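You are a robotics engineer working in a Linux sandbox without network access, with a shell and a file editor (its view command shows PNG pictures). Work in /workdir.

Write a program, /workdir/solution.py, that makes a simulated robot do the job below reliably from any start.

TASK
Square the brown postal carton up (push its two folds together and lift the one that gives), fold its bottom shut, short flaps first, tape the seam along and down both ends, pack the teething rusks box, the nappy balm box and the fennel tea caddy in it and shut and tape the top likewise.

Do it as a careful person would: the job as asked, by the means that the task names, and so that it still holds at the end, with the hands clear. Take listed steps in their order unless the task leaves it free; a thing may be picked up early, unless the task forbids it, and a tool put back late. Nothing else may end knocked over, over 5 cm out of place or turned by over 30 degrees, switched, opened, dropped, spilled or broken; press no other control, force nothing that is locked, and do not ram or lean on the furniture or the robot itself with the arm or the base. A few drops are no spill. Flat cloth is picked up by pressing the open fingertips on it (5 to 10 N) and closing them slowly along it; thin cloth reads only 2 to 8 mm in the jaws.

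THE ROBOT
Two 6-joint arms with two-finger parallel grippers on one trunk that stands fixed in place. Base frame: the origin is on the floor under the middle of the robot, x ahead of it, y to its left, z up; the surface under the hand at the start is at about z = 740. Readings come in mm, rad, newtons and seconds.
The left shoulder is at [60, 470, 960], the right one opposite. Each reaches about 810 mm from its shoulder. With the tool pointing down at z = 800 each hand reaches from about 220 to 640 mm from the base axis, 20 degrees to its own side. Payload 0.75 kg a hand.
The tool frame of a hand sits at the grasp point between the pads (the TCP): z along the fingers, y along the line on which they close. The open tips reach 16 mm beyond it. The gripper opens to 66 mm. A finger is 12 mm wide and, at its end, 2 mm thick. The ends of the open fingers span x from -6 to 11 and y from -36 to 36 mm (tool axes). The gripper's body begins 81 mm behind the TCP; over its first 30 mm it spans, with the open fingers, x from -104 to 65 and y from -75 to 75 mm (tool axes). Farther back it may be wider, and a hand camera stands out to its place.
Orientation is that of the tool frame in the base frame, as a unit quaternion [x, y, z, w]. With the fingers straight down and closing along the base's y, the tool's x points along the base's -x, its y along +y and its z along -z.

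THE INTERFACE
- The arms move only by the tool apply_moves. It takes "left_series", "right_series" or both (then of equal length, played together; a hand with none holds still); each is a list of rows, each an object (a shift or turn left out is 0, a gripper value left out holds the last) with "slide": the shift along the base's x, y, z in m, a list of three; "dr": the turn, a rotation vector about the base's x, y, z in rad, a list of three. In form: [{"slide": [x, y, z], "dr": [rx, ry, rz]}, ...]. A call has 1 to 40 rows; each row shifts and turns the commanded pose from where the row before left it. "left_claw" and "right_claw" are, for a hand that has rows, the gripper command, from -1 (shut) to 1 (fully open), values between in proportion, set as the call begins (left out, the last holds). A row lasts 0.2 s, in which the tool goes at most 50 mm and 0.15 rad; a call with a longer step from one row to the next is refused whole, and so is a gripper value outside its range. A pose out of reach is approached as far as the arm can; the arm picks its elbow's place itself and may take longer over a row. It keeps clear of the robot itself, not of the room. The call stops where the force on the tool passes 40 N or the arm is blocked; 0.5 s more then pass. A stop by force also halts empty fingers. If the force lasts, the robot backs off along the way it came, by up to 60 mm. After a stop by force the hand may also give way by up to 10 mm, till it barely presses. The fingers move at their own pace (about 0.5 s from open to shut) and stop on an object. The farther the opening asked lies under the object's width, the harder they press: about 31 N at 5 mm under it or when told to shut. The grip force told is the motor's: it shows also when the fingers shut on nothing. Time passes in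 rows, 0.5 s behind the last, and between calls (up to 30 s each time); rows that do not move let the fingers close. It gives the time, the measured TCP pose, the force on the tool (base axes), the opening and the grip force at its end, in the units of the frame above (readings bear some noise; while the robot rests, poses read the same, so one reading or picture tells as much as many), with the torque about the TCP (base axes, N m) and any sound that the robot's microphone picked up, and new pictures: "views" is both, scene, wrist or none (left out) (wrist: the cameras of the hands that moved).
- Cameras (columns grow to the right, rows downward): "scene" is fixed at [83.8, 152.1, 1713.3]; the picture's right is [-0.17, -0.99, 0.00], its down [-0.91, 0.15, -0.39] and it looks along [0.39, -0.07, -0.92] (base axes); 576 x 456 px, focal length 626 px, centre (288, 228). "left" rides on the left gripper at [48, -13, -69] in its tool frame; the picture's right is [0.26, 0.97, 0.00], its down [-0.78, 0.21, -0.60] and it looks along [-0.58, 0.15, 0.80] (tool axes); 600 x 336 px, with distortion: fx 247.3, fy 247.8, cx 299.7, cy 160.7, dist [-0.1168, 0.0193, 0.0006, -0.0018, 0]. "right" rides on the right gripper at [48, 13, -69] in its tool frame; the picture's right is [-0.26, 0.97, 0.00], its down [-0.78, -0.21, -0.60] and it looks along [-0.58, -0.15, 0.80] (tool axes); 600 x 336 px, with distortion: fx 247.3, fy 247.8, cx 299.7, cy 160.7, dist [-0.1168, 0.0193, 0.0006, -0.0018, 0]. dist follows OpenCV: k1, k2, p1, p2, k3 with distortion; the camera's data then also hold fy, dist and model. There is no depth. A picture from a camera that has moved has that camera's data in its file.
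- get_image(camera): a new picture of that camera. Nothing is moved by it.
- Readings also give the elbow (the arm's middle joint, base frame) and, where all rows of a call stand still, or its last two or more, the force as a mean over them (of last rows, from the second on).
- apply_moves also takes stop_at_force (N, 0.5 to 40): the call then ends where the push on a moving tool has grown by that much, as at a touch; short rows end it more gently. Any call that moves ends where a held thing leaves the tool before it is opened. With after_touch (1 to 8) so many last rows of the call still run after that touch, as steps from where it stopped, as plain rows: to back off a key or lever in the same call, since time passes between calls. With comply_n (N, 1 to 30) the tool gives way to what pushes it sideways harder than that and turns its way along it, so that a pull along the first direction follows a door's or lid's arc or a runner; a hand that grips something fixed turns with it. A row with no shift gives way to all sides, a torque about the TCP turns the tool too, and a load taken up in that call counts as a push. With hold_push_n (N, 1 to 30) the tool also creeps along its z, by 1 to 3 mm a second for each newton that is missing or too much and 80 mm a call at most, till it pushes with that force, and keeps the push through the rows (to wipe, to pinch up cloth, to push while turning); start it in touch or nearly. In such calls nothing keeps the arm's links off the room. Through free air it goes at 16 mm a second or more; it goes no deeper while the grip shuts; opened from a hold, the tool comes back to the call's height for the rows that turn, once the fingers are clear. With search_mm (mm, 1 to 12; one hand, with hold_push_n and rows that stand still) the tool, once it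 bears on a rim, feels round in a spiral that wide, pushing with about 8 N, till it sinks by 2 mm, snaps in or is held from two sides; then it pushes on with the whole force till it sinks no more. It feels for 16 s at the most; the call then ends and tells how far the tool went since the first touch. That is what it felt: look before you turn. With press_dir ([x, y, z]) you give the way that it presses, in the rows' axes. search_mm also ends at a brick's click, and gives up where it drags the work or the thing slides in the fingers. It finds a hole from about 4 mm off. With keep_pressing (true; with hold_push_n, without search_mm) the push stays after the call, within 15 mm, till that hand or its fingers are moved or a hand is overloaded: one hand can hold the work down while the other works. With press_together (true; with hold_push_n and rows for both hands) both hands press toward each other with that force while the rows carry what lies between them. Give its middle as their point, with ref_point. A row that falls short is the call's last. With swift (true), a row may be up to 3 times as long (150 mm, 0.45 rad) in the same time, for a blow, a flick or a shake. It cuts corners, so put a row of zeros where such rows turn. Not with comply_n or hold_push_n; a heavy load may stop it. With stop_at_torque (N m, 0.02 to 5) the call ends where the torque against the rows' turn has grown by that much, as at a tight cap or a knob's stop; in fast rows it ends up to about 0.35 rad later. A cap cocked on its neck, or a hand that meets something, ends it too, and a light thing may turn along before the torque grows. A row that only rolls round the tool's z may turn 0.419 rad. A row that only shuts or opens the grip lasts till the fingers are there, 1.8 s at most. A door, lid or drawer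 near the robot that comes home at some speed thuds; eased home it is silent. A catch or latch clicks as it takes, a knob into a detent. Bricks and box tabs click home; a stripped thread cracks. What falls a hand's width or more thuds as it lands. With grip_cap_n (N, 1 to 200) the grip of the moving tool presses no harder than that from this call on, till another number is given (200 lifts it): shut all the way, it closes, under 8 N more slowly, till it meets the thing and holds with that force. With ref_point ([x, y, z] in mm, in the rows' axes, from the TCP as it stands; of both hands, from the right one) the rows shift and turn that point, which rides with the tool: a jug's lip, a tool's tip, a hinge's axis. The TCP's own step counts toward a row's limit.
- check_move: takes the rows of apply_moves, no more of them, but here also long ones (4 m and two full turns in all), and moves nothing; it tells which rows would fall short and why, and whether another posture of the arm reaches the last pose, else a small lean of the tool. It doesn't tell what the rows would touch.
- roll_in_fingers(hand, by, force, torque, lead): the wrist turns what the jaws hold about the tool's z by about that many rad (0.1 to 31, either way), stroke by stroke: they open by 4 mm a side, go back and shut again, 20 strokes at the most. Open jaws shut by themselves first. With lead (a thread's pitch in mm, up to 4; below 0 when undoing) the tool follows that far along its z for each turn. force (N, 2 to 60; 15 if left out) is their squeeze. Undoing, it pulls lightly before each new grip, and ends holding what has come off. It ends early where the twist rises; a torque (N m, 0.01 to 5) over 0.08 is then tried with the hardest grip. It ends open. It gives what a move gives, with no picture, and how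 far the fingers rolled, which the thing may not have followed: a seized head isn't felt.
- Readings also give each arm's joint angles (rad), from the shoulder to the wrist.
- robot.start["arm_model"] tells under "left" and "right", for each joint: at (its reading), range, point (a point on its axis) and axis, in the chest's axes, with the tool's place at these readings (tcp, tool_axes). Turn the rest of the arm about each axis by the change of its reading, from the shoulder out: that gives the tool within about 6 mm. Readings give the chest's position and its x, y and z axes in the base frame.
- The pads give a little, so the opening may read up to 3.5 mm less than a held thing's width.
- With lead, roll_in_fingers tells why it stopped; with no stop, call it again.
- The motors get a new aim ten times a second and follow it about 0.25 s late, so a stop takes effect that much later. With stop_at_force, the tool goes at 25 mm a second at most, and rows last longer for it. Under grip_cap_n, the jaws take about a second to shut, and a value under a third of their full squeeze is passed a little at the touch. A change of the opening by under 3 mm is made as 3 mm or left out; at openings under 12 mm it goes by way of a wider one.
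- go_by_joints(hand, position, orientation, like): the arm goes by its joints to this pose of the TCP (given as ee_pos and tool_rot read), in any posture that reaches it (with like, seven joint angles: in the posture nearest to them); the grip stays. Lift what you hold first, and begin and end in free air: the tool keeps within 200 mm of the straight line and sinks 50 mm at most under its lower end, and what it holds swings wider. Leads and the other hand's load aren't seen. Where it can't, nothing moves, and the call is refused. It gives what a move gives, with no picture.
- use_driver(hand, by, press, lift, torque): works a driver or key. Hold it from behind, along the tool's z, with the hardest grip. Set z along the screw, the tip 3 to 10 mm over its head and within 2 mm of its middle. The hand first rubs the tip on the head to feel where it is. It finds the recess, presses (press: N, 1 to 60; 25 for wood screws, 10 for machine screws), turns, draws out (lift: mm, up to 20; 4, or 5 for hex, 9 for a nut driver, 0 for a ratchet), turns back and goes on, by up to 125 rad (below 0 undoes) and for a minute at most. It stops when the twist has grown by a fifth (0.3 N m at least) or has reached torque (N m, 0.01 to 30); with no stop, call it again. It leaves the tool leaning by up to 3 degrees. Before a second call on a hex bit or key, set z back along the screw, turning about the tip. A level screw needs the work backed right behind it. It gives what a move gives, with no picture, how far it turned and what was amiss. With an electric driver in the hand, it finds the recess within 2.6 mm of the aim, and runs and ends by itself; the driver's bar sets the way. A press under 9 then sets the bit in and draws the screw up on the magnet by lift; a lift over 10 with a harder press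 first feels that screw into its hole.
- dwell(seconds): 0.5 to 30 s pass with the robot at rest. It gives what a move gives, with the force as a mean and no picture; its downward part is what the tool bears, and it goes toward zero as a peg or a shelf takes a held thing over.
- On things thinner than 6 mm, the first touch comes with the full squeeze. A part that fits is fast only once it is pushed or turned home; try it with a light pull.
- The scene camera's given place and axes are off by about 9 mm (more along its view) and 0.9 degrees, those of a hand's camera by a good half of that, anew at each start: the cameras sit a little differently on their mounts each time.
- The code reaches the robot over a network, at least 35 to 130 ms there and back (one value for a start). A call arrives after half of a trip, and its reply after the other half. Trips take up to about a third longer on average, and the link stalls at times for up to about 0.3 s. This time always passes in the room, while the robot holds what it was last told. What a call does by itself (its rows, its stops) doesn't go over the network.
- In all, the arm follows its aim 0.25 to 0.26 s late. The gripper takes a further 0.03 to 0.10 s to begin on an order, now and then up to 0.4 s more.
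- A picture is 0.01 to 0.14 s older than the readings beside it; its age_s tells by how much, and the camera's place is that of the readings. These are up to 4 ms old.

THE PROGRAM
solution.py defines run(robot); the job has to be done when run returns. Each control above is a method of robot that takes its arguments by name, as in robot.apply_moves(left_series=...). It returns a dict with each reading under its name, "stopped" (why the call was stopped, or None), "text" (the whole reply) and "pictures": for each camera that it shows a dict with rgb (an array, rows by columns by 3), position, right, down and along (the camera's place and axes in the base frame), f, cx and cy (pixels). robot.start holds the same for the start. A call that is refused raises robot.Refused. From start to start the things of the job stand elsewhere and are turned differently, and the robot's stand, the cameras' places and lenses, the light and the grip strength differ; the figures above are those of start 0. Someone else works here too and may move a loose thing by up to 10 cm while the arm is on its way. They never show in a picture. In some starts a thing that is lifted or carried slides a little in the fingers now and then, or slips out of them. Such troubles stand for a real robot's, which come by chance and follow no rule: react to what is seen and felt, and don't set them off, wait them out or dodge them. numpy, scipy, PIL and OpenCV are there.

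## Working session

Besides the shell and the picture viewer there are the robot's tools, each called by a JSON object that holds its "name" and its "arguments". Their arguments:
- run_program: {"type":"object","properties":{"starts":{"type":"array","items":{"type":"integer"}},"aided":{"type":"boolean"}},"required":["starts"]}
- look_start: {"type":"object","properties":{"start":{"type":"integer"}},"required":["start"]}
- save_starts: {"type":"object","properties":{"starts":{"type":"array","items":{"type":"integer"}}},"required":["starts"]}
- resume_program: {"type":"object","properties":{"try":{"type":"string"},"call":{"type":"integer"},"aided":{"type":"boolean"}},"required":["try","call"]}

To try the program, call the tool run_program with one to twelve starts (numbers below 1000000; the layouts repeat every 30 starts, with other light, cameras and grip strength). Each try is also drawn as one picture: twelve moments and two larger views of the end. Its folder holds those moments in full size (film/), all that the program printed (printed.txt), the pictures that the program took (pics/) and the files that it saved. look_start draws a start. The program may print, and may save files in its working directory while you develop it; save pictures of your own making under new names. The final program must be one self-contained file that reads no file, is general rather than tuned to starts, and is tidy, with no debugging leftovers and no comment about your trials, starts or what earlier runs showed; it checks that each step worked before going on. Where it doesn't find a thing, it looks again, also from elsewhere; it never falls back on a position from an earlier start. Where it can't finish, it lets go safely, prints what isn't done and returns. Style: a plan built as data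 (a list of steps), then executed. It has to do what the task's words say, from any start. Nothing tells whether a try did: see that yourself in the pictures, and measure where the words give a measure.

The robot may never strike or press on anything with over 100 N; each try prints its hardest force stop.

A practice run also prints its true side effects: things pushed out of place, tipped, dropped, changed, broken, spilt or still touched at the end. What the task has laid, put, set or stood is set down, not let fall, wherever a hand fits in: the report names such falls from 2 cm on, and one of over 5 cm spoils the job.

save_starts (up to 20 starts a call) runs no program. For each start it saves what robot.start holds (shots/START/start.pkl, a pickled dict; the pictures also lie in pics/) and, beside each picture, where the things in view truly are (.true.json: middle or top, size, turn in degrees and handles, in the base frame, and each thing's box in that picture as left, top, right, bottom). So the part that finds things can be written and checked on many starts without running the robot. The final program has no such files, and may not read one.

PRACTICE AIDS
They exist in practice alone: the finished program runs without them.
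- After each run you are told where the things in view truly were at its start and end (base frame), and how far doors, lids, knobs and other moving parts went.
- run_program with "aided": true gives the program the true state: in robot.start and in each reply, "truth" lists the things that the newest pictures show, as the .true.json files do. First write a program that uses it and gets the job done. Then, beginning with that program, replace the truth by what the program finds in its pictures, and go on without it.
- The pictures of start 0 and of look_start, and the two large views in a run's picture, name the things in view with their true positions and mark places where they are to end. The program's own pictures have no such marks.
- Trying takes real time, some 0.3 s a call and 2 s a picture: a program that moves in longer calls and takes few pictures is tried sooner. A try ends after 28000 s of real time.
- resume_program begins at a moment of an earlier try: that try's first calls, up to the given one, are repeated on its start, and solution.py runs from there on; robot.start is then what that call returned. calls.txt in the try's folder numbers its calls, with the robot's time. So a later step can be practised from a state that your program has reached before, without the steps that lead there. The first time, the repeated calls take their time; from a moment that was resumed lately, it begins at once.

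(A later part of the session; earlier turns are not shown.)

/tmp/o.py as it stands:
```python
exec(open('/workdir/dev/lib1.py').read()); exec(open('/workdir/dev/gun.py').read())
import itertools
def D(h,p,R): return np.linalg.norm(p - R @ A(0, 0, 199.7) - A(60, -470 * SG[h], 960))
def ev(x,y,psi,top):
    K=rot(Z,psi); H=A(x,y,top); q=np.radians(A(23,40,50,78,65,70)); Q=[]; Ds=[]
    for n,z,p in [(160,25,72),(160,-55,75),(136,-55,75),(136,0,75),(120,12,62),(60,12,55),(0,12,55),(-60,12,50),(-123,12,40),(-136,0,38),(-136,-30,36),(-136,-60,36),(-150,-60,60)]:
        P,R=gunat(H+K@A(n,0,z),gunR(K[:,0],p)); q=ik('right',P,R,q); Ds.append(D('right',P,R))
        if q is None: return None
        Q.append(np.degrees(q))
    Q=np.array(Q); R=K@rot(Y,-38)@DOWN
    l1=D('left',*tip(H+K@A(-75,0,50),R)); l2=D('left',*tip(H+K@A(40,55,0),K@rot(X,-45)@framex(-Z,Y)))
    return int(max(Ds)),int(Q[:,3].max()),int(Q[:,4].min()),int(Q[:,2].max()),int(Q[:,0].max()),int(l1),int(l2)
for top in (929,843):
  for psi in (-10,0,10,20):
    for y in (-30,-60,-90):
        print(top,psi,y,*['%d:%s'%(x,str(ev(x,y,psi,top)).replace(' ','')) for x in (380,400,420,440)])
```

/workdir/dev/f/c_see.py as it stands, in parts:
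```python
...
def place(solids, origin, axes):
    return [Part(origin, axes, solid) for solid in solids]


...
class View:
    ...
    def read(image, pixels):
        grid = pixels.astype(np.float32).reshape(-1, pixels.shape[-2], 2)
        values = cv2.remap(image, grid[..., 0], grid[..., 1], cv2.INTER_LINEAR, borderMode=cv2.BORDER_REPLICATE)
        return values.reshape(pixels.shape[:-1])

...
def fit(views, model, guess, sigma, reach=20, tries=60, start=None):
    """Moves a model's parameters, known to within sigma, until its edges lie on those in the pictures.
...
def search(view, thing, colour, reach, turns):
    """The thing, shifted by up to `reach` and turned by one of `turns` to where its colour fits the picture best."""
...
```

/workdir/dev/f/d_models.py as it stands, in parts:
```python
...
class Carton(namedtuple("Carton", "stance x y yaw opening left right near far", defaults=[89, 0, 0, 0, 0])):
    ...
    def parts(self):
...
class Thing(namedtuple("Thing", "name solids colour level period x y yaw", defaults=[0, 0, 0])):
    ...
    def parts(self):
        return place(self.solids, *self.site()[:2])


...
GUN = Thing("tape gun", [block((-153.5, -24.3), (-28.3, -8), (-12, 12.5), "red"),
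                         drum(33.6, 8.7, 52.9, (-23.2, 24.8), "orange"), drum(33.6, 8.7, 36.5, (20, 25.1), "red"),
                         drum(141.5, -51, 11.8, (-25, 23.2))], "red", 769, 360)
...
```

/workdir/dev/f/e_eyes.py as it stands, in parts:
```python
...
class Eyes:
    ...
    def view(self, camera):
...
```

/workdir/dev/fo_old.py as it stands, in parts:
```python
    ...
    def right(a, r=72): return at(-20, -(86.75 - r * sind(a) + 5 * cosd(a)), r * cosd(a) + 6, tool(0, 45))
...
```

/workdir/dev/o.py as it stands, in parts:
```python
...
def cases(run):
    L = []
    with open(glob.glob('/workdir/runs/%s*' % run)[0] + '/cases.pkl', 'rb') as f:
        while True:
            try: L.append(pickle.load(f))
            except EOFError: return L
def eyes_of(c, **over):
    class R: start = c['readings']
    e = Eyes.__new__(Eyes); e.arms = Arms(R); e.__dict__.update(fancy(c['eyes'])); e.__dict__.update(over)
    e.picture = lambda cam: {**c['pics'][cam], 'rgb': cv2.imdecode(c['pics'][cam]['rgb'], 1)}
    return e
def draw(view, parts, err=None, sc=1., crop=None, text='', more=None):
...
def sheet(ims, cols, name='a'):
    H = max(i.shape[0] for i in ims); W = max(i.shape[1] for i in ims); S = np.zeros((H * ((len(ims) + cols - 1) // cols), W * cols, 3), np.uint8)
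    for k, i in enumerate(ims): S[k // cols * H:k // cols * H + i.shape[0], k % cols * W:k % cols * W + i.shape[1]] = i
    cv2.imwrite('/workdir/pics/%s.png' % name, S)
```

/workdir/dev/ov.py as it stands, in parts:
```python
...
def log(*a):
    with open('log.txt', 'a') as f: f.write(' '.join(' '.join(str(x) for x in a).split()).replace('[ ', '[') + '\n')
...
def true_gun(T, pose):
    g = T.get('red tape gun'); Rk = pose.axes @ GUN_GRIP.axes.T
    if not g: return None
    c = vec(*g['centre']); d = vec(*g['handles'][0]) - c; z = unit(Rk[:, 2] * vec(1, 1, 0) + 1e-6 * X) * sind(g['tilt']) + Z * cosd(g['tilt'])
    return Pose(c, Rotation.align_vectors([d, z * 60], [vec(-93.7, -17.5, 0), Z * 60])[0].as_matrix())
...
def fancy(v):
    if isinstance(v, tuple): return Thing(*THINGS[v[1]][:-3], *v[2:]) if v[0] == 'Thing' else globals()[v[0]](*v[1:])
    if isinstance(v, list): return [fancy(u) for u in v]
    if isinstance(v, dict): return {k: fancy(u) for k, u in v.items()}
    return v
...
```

```bash
cd /workdir
tail -18 runs/079_start49/log.txt | head -16; for s in 30 31 37 42 43; do grep -m2 "T \[135 -46" runs/079_start$s/log.txt; done; cat > /tmp/t3.py <<'E'
exec(open('/workdir/dev/o.py').read())
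import re
for d in sorted(glob.glob('/workdir/runs/079*')):
    E = np.array([[float(v) for v in (m[1] + ' ' + m[2]).split()] for l in open(d + '/log.txt') for m in [re.search(r'carton .* err \[(.*?)\] \[(.*?)\]', l)] if m])
    print(d[-2:], 'first', E[:3, :3].tolist(), 'median', np.median(E[3:], 0)[:3], 'max', np.abs(E[3:]).max(0))
E
python3 /tmp/t3.py
```

```text
===== 8 hold_shut call 141 t316
151 carton 1 inverted [384 -68 13 92 90 89 94 92] err [1.7 0.1 -0.3] [0 -1 -7 -2 0] 0.1s
===== 9 tape_seam call 151 t347
154 tape gun [507 -360 -16] err [-6. -14.9 -2. ]
156 tape gun [507 -360 -16] err [-0.7 -7.8 -2.2]
158 tape gun [507 -360 -16] err [0.5 -7.1 -2.1]
167 T [160 50 56] (0, 0) > [167 -111 53] p54 e [-5 -5 1] M0.2 w22 D517
171 T [160 40 56] > [162 5 41] p53 e [-7 -7 -1] M0.2 w22 D522
175 T [158 -44 58] > [156 -1 -49] p56 e [-5 -5 3] M0.2 w22 D496
179 T [150 -46 58] > [153 -1 -43] p55 e [-7 -4 1] M0.2 w22 D492
183 T [135 -46 76] (-3, 0) > [136 -3 -47] p74 e [-19 -7 4] M-0.6 w22 D548
187 T [135 -46 76] (-4.2, 0) > [136 -1 -47] p74 e [-29 -7 5] M-0.8 w23 D551
191 T [135 -46 76] (-5.0, 0) > [135 -4 -46] p73 e [-35 -2 5] M-0.7 w23 D554
195 T [135 -46 76] (-5.8, 0) > [137 -3 -46] p73 e [-44 0 6] M-0.9 w24 D554
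199 T [135 -46 76] (-6.6, 0) > [138 -2 -46] p72 e [-52 3 6] M-0.8 w25 D553
203 T [135 -46 76] (-7.3999999999999995, 0) > [137 -4 -46] p72 e [-59 7 7] M-1.0 w26 D553
172 T [135 -46 76] (-3, 0) > [135 0 -47] p77 e [-5 1 1] M-0.7 w22 D553 rip
454 T [135 -46 76] (-3, 0) > [135 -3 -45] p77 e [-6 0 1] M-0.8 w22 D544 rip
173 T [135 -46 76] (-3, 0) > [134 -1 -47] p77 e [-4 -3 4] M-0.7 w22 D555 rip
456 T [135 -46 76] (-3, 0) > [134 1 -47] p77 e [-3 -5 3] M-0.7 w22 D543 rip
171 T [135 -46 76] (-3, 0) > [135 -6 -45] p78 e [0 -5 18] M-0.8 w22 D558 rip
461 T [135 -46 76] (-3, 0) > [134 -1 -45] p78 e [5 -1 12] M-0.8 w22 D553 rip
169 T [135 -46 76] (-3, 0) > [135 0 -47] p76 e [-9 -8 4] M-0.7 w22 D542 rip
451 T [135 -46 76] (-3, 0) > [136 2 -43] p75 e [-11 -8 6] M-0.7 w22 D554 rip
174 T [135 -46 76] (-3, 0) > [134 1 -49] p76 e [-16 -9 -8] M-0.7 w23 D541 rip
456 T [135 -46 76] (-3, 0) > [135 -1 -47] p76 e [-17 -6 -9] M-0.7 w22 D529 rip
30 first [[-21.2, -0.4, -0.6], [1.2, -0.7, -0.5], [0.6, 0.9, -0.3]] median [ 1.   0.6 -0.5] max [4.5 1.6 1.1 1.  7.  3.  5.  8. ]
31 first [[8.7, 8.9, -0.5], [3.0, 2.5, -0.8], [1.9, 2.7, -0.8]] median [ 1.1  2.1 -0.6] max [4.7 4.2 1.1 3.  4.  5.  5.  8. ]
37 first [[-12.2, 17.8, 1.1], [-2.2, 2.8, 0.2], [-2.9, 1.2, 0.5]] median [-0.6  1.5  0.4] max [3.7 3.6 1.1 2.  5.  5.  5.  5. ]
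42 first [[4.4, 9.2, -0.3], [2.8, -4.2, -0.2], [2.3, -1.3, -0.1]] median [ 2.8 -1.5 -0.2] max [ 4.5  5.9  0.9  1.  10.  11.   5.   6. ]
43 first [[30.0, 5.6, -0.2], [2.5, 0.0, -0.3], [1.7, -0.3, -0.1]] median [1.8 1.3 0. ] max [ 4.8 14.5  1.5  5.  10.   5.   4.   7. ]
49 first [[-15.1, 8.9, 0.6], [4.0, -0.6, -0.7], [3.4, 0.7, -0.4]] median [ 1.8  0.7 -0.2] max [4.1 1.9 0.8 1.  2.  7.  6.  2. ]
```

```bash
cd /workdir; cat > /tmp/t4.py <<'E'
exec(open('/workdir/dev/o.py').read())
H = [c for c in cases('079_start37') if c['kind'] == 'held']; ims = []
for k in (1, 4, 9, 13, 18, 21):
    c = H[k]; e = eyes_of(c); g = true_gun(c['T'], e.arms.right.pose); P = place(GUN.solids, *g[:2]); car = fancy(c['args'])[0]
    row = []
    for cam in ('scene', 'right', 'left'):
        v = e.view(cam); f = fit([v], lambda x: [(P + car.parts(), x)], np.zeros(6), v.doubt, 20, 100)
        ims.append(draw(v, P, f.x, 1.3, (450, 252), k) if cam == 'scene' else draw(v, P + car.parts(), f.x, .75, None, f.x))
sheet(ims, 3)
E
python3 /tmp/t4.py
```

```text
(no output)
```

View /workdir/pics/a.png

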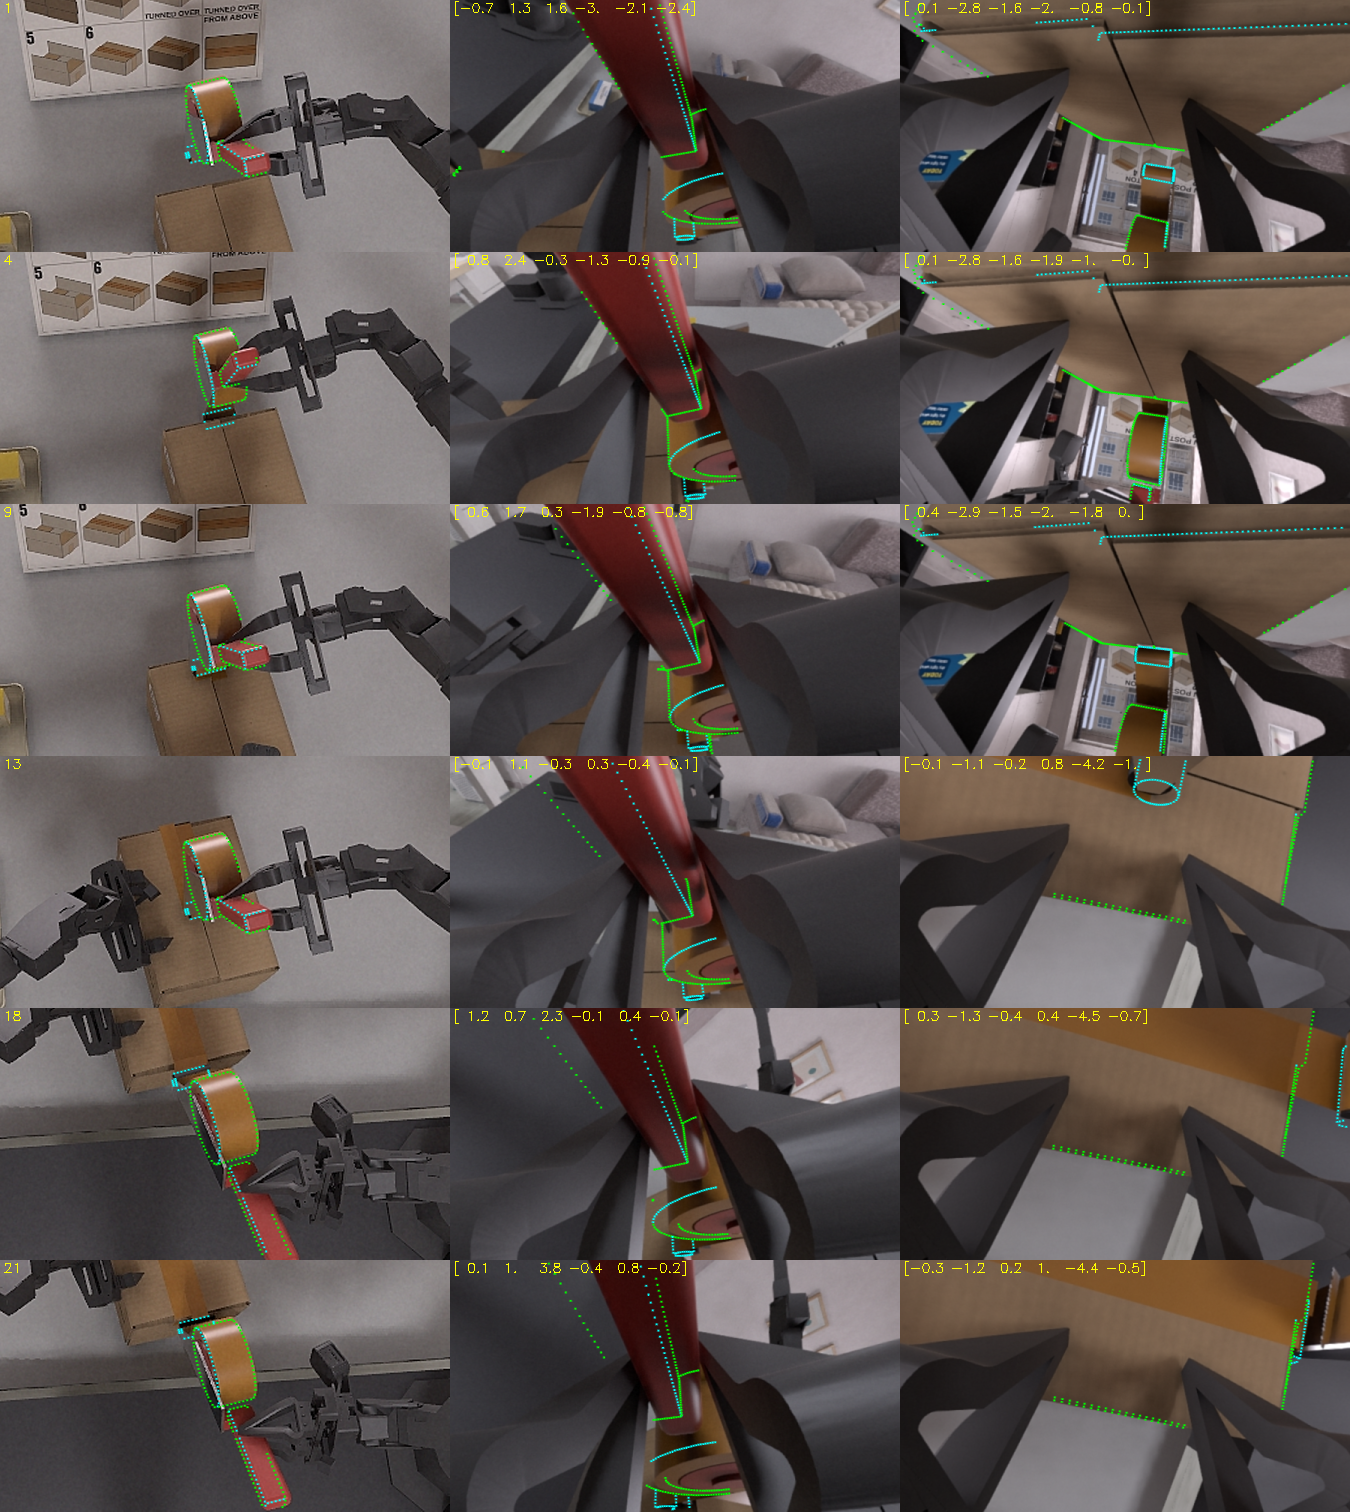

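```bash
cd /workdir; wc -l dev/f/*.py dev/ov.py dev/o.py; cat dev/f/a_base.py dev/f/b_arm.py
```

```text
   88 dev/f/a_base.py
  245 dev/f/b_arm.py
  308 dev/f/c_see.py
  101 dev/f/d_models.py
  106 dev/f/e_eyes.py
  490 dev/f/g_carton.py
  238 dev/f/h_things.py
   34 dev/f/i_plan.py
  147 dev/ov.py
   31 dev/o.py
 1788 total
"""Square up a postal carton, fold and tape its bottom, pack the three goods, and fold and tape its top.

Lengths are in mm, forces in N, and angles in degrees unless they belong to joints or rotation vectors.
The job is the list PLAN at the end of the file; every step looks, acts and checks what it did.
"""
import re
from collections import namedtuple

import cv2
import numpy as np
from scipy.spatial.transform import Rotation

TABLE = 740.0
X, Y, Z = np.eye(3)
ZERO = np.zeros(3)
DOWN = np.diag([-1.0, 1.0, -1.0])
HANDS = {"left": 1, "right": -1}


class Trouble(Exception):
    """A step didn't come out as it should."""


# ---------------------------------------------------------------- geometry

def vec(*values):
    return np.array(values, float)


def unit(v):
    return np.asarray(v, float) / np.linalg.norm(v)


def sind(angle):
    return np.sin(np.radians(angle))


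def cosd(angle):
    return np.cos(np.radians(angle))


def wrap(angle, period=360):
    return (angle + period / 2) % period - period / 2


def ramp(value, low, high):
    return np.clip((value - low) / (high - low), 0, 1)


def mix(one, other, t):
    return one + (other - one) * t


def from_rotvec(v):
    return cv2.Rodrigues(np.asarray(v, float))[0]


def to_rotvec(R):
    return Rotation.from_matrix(R).as_rotvec()


def rot(axis, angle):
    return from_rotvec(unit(axis) * np.radians(angle))


def slerp(R0, R1, t):
    return from_rotvec(to_rotvec(R1 @ R0.T) * t) @ R0


def axes_zy(z, y):
    """The axes whose z is given and whose y is nearest to the given one."""
    x = unit(np.cross(y, z))
    return np.column_stack([x, np.cross(unit(z), x), unit(z)])


def axes_zx(z, x):
    """The axes whose z is given and whose x is nearest to the given one."""
    return axes_zy(z, np.cross(z, x))


def heading(direction):
    return np.degrees(np.arctan2(direction[1], direction[0]))


def at_height(point, z):
    return vec(point[0], point[1], z)


# ---------------------------------------------------------------- moving the arms

TO_ELBOW, FOREARM, TO_TCP, TO_TIP = vec(59.55, 0, 300), 300.0, 199.7, 16.0
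STIFFNESS = vec(80, 220, 180, 25, 40, 15)
PLAY = np.radians([0.13, 0.25, 0.23, 0.2, 0.15, 0.17])
PLAY_PER_GIVE = vec(0, 0.5, 0.3, 0, 0, 0.2)
OPEN = 66.0

Arm = namedtuple("Arm", "position axes jacobian elbow wrist")
Pose = namedtuple("Pose", "position axes force", defaults=[ZERO])
Load = namedtuple("Load", "weight centre contact", defaults=[0, ZERO, ZERO])
BASE = Pose(ZERO, np.eye(3))


def tip_at(point, axes, force=ZERO):
    """The pose that has the fingertips at this point, pushing with this force."""
    return Pose(point - TO_TIP * axes[:, 2], axes, force)


def moved(pose, shift):
    return pose._replace(position=pose.position + shift)


def between(one, other, t):
    return Pose(mix(one.position, other.position, t), slerp(one.axes, other.axes, t), mix(one.force, other.force, t))


def listed(path):
    return path if isinstance(path, list) else [path]


def within(frame, poses):
    """A pose, or a list of poses, that is given in a frame, in the base's axes."""
    if isinstance(poses, list):
        return [within(frame, pose) for pose in poses]
    return Pose(frame.position + frame.axes @ poses.position, frame.axes @ poses.axes, frame.axes @ poses.force)


def both(pose, *waypoints):
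    """A path for each hand: pose(side, *waypoint), where side is 1 on the left and -1 on the right."""
    return {hand: [pose(side, *waypoint) for waypoint in waypoints or [()]] for hand, side in HANDS.items()}


def shoulder(hand):
    return vec(60, 470 * HANDS[hand], 960)


def forward(hand, q):
    """Where an arm's parts are at these joint angles."""
    side, base = -HANDS[hand], shoulder(hand)
    waist = from_rotvec(side * q[0] * Z)
    elbow = base + waist @ from_rotvec(q[1] * Y) @ TO_ELBOW
    forearm = waist @ from_rotvec((q[1] + q[2]) * Y)
    wrist = elbow + FOREARM * forearm[:, 2]
    rolled = forearm @ from_rotvec(side * q[3] * Z)
    axes = rolled @ from_rotvec(q[4] * Y) @ from_rotvec(side * q[5] * Z)
    position = wrist + TO_TCP * axes[:, 2]
    hinges = vec(side * Z, waist[:, 1], waist[:, 1], side * forearm[:, 2], rolled[:, 1], side * axes[:, 2])
    levers = position - vec(base, base, elbow, wrist, wrist, wrist)
    return Arm(position, axes, np.c_[np.cross(hinges, levers) / 1000, hinges].T, elbow, wrist)


def inverse(hand, pose, near=None):
    """The joint angles for a pose of the tool: those nearest to `near`, or those with the wrist unwound."""
    side, upper = -HANDS[hand], np.linalg.norm(TO_ELBOW)
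    to_wrist = pose.position - TO_TCP * pose.axes[:, 2] - shoulder(hand)
    cosine = (to_wrist @ to_wrist - upper ** 2 - FOREARM ** 2) / (2 * upper * FOREARM)
    if cosine > 1.02:
        raise Trouble(f"the {hand} hand can't reach {pose.position.round()}")
    bend, crook = np.arccos(min(cosine, 1)), np.arctan2(TO_ELBOW[0], TO_ELBOW[2])
    waist = np.arctan2(to_wrist[1], to_wrist[0])
    lean = np.arctan2(np.hypot(*to_wrist[:2]), to_wrist[2])
    lean -= np.arctan2(FOREARM * np.sin(bend), upper + FOREARM * np.cos(bend))
    M = (from_rotvec(waist * Z) @ from_rotvec((lean + bend) * Y)).T @ pose.axes
    q = vec(side * waist, lean - crook, bend + crook, side * np.arctan2(M[1, 2], M[0, 2]),
            np.arccos(np.clip(M[2, 2], -1, 1)), side * np.arctan2(M[2, 1], -M[2, 0]))
    if near is None:
        return q
    postures = [q, q * vec(1, 1, 1, 1, -1, 1) + vec(0, 0, 0, np.pi, 0, np.pi)]
    postures = [near + wrap(posture - near, 2 * np.pi) for posture in postures]
    return min(postures, key=lambda posture: np.abs(posture - near).sum())


def sag(arm, hand):
    """How far the soft joints give under the arm's own weight."""
    def lever(point, pivot, joint):
        return np.cross(point - pivot, Z) @ arm.jacobian[3:, joint] / 1000

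    return np.radians([0, lever(1.1 * arm.elbow + 1.2 * arm.wrist + 0.5 * arm.position, 2.8 * shoulder(hand), 1),
                       lever(0.4 * arm.wrist + 1.2 * arm.position, 1.6 * arm.elbow, 2),
                       2.2 * lever(arm.position, arm.wrist, 3), 1.2 * lever(arm.position, arm.wrist, 4), 0])


def strain(arm, force, point):
    """How far the joints must be driven on for a point of the tool to exert this force."""
    return arm.jacobian.T @ np.r_[force, np.cross(arm.axes @ point, force) / 1000] / STIFFNESS


class Hand:
    """One arm. `pose` is where its tool is read to be and `goal` where it should be. `aim` is what the motors are
    told, which lies beyond the goal by as much as the joints give under weight, friction and the wanted push."""

    def __init__(self, name, readings):
        self.name = name
        self.read(readings)
        self.load = Load()
        self.slack = np.zeros(6)
        self.goal = self.pose
        self.aim = self.aims([self.goal])[0]

    def read(self, readings):
        self.pose = Pose(vec(*readings[f"{self.name}_ee_pos"]),
                         Rotation.from_quat(readings[f"{self.name}_tool_rot"]).as_matrix())
        self.tip = self.pose.position + TO_TIP * self.pose.axes[:, 2]
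        self.joints = np.delete(readings[f"{self.name}_joint angles"], 2)
        self.force = vec(*readings[f"{self.name}_force"])
        self.opening = readings[f"{self.name}_grip_width"]

    def aims(self, poses):
        q, driven, aims = self.joints, None, []
        for pose in [self.goal] + poses:
            q = inverse(self.name, pose, q)
            arm = forward(self.name, q)
            push = strain(arm, pose.force, self.load.contact)
            if driven is not None:
                self.slack = np.clip(self.slack + np.degrees(q + push - driven) / 0.15, -1, 1)
                give = push + sag(arm, self.name) + strain(arm, self.load.weight * Z, self.load.centre)
                aims.append(Pose(*forward(self.name, q + give + (PLAY + PLAY_PER_GIVE * abs(give)) * self.slack)[:2]))
            driven = q + push
        return aims

    def row(self, aim):
        slide, turn = aim.position - self.aim.position, to_rotvec(aim.axes @ self.aim.axes.T)
        slide = np.round(slide * 49 / max(49, np.linalg.norm(slide)), 1)
        turn = np.round(turn * 0.147 / max(0.147, np.linalg.norm(turn)), 3)
        self.aim = Pose(self.aim.position + slide, from_rotvec(turn) @ self.aim.axes)
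        return {"slide": np.round(slide / 1000, 4).tolist(), "dr": turn.tolist()}

    def trim(self, gain=0.7, along=None):
        """Has the next move make up for the miss of the last one, which must not be due to a touch."""
        miss = self.pose.position - self.goal.position
        if along is None:
            turn = from_rotvec(gain * to_rotvec(self.pose.axes @ self.goal.axes.T))
            self.aim = Pose(self.aim.position + gain * miss, turn @ self.aim.axes)
        else:
            self.aim = moved(self.aim, gain * (miss @ along) * along)


class Arms:
    """Both arms. Paths are given as left=... and right=..., each a pose or a list of poses in the given frame."""

    def __init__(self, robot):
        self.robot = robot
        self.hands = {name: Hand(name, robot.start) for name in HANDS}
        self.left, self.right = self.hands.values()
        self.heard = ""

    def note(self, reply):
        for hand in self.hands.values():
            hand.read(reply)
        self.heard += str(reply.get("heard") or "")
        return reply

    def go(self, frame=BASE, speed=30, turn=0.11, rest=1, options=None, **paths):
        """Follows the paths together, at most `speed` mm and `turn` rad a row, and rests for some rows."""
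        paths = {name: within(frame, listed(path)) for name, path in paths.items()}
        poses = {name: [self.hands[name].goal] for name in paths}
        for k in range(max(map(len, paths.values()))):
            legs = {name: (poses[name][-1], path[min(k, len(path) - 1)]) for name, path in paths.items()}
            count = max(max(np.linalg.norm(b.position - a.position) / speed,
                            np.linalg.norm(b.force - a.force) / min(3, 0.4 * speed),
                            np.linalg.norm(to_rotvec(b.axes @ a.axes.T)) / turn, 1) for a, b in legs.values())
            for name, leg in legs.items():
                poses[name] += [between(*leg, t) for t in np.linspace(0, 1, 1 + int(np.ceil(count)))[1:]]
        aims = {name: self.hands[name].aims(row[1:] + row[-1:] * rest) for name, row in poses.items()}
        for name, row in poses.items():
            self.hands[name].goal = row[-1]
        self.heard = ""
        self.play(aims, options or {})

    def play(self, aims, options):
        """Sends the rows. A stop slackens both arms; after a harmless one they take up their way again. A load at
        arm's length can read as a push, and open fingers that shift on the card as a thing let go."""
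        stops = 0
        while any(aims.values()):
            rows = {f"{name}_series": [self.hands[name].row(aim) for aim in row[:40]] for name, row in aims.items()}
            why = self.note(self.robot.apply_moves(**rows, **options))["stopped"]
            if not why:
                aims = {name: row[40:] for name, row in aims.items()}
                continue
            stops += 1
            reached = int((re.findall(r"row (\d+)", why) or [1])[0])
            left_over = max(1, len(next(iter(aims.values()))) - reached + 1)
            for name, hand in self.hands.items():
                row = aims.get(name, [hand.aim] * left_over)[-left_over:]
                aims[name] = [between(hand.pose, row[0], t) for t in np.linspace(0, 1, 6)[1:]] + row
                hand.aim = hand.pose
            if stops > (3 if "left the tool" in why else 1 if self.right.load.weight else 0):
                for hand in self.hands.values():
                    hand.goal = hand.pose
                raise Trouble(why)

    def fly(self, frame=BASE, speed=30, **paths):
        """Follows paths that end in free air."""
        self.go(frame, speed, **paths)
        for name in paths:
            self.hands[name].trim()

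    def swing(self, frame=BASE, **paths):
        """Goes through free air to the paths' ends by turning each joint evenly."""
        ends = {name: (inverse(name, self.hands[name].goal, self.hands[name].joints),
                       inverse(name, within(frame, listed(path)[-1]))) for name, path in paths.items()}
        shares = np.linspace(0, 1, 2 + int(max(np.abs(b - a).max() for a, b in ends.values()) / 0.2))[1:]
        self.fly(**{name: [Pose(*forward(name, mix(*end, t))[:2]) for t in shares] for name, end in ends.items()})

    def grip(self, force=200, **openings):
        """Sets the fingers' opening; 0 shuts them, with at most this force."""
        options = {f"{name}_claw": min(1.0, 2 * opening / OPEN - 1) for name, opening in openings.items()}
        self.go(rest=3 if force == 200 else 7, options={**options, "grip_cap_n": force},
                **{name: self.hands[name].goal for name in openings})

    def touch(self, frame, **paths):
        """Lowers the hands in small steps until they stop following; gives how far above the paths' ends that was."""
        poses = {name: within(frame, listed(path)[-1]) for name, path in paths.items()}
        step, height, heights = 2.5, 7.0, {}
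        self.go(speed=5, **{name: moved(pose, height * Z) for name, pose in poses.items()})
        free = {name: (self.hands[name].pose.position[2] - self.hands[name].goal.position[2], self.hands[name].force[2])
                for name in poses}
        while len(heights) < len(poses):
            height -= step
            if height < -18:
                raise Trouble("the fingers met nothing")
            before = {name: self.hands[name].pose.position[2] for name in poses if name not in heights}
            self.go(speed=4, **{name: moved(poses[name], height * Z) for name in before})
            for name, was in before.items():
                hand, (miss, force) = self.hands[name], free[name]
                z = hand.pose.position[2]
                if hand.force[2] - force > 12 or (was - z < 0.2 * step and z - hand.goal.position[2] - miss > 3):
                    heights[name] = z - poses[name].position[2]
        return heights

    def wait(self, seconds):
        self.note(self.robot.dwell(seconds=seconds))
```

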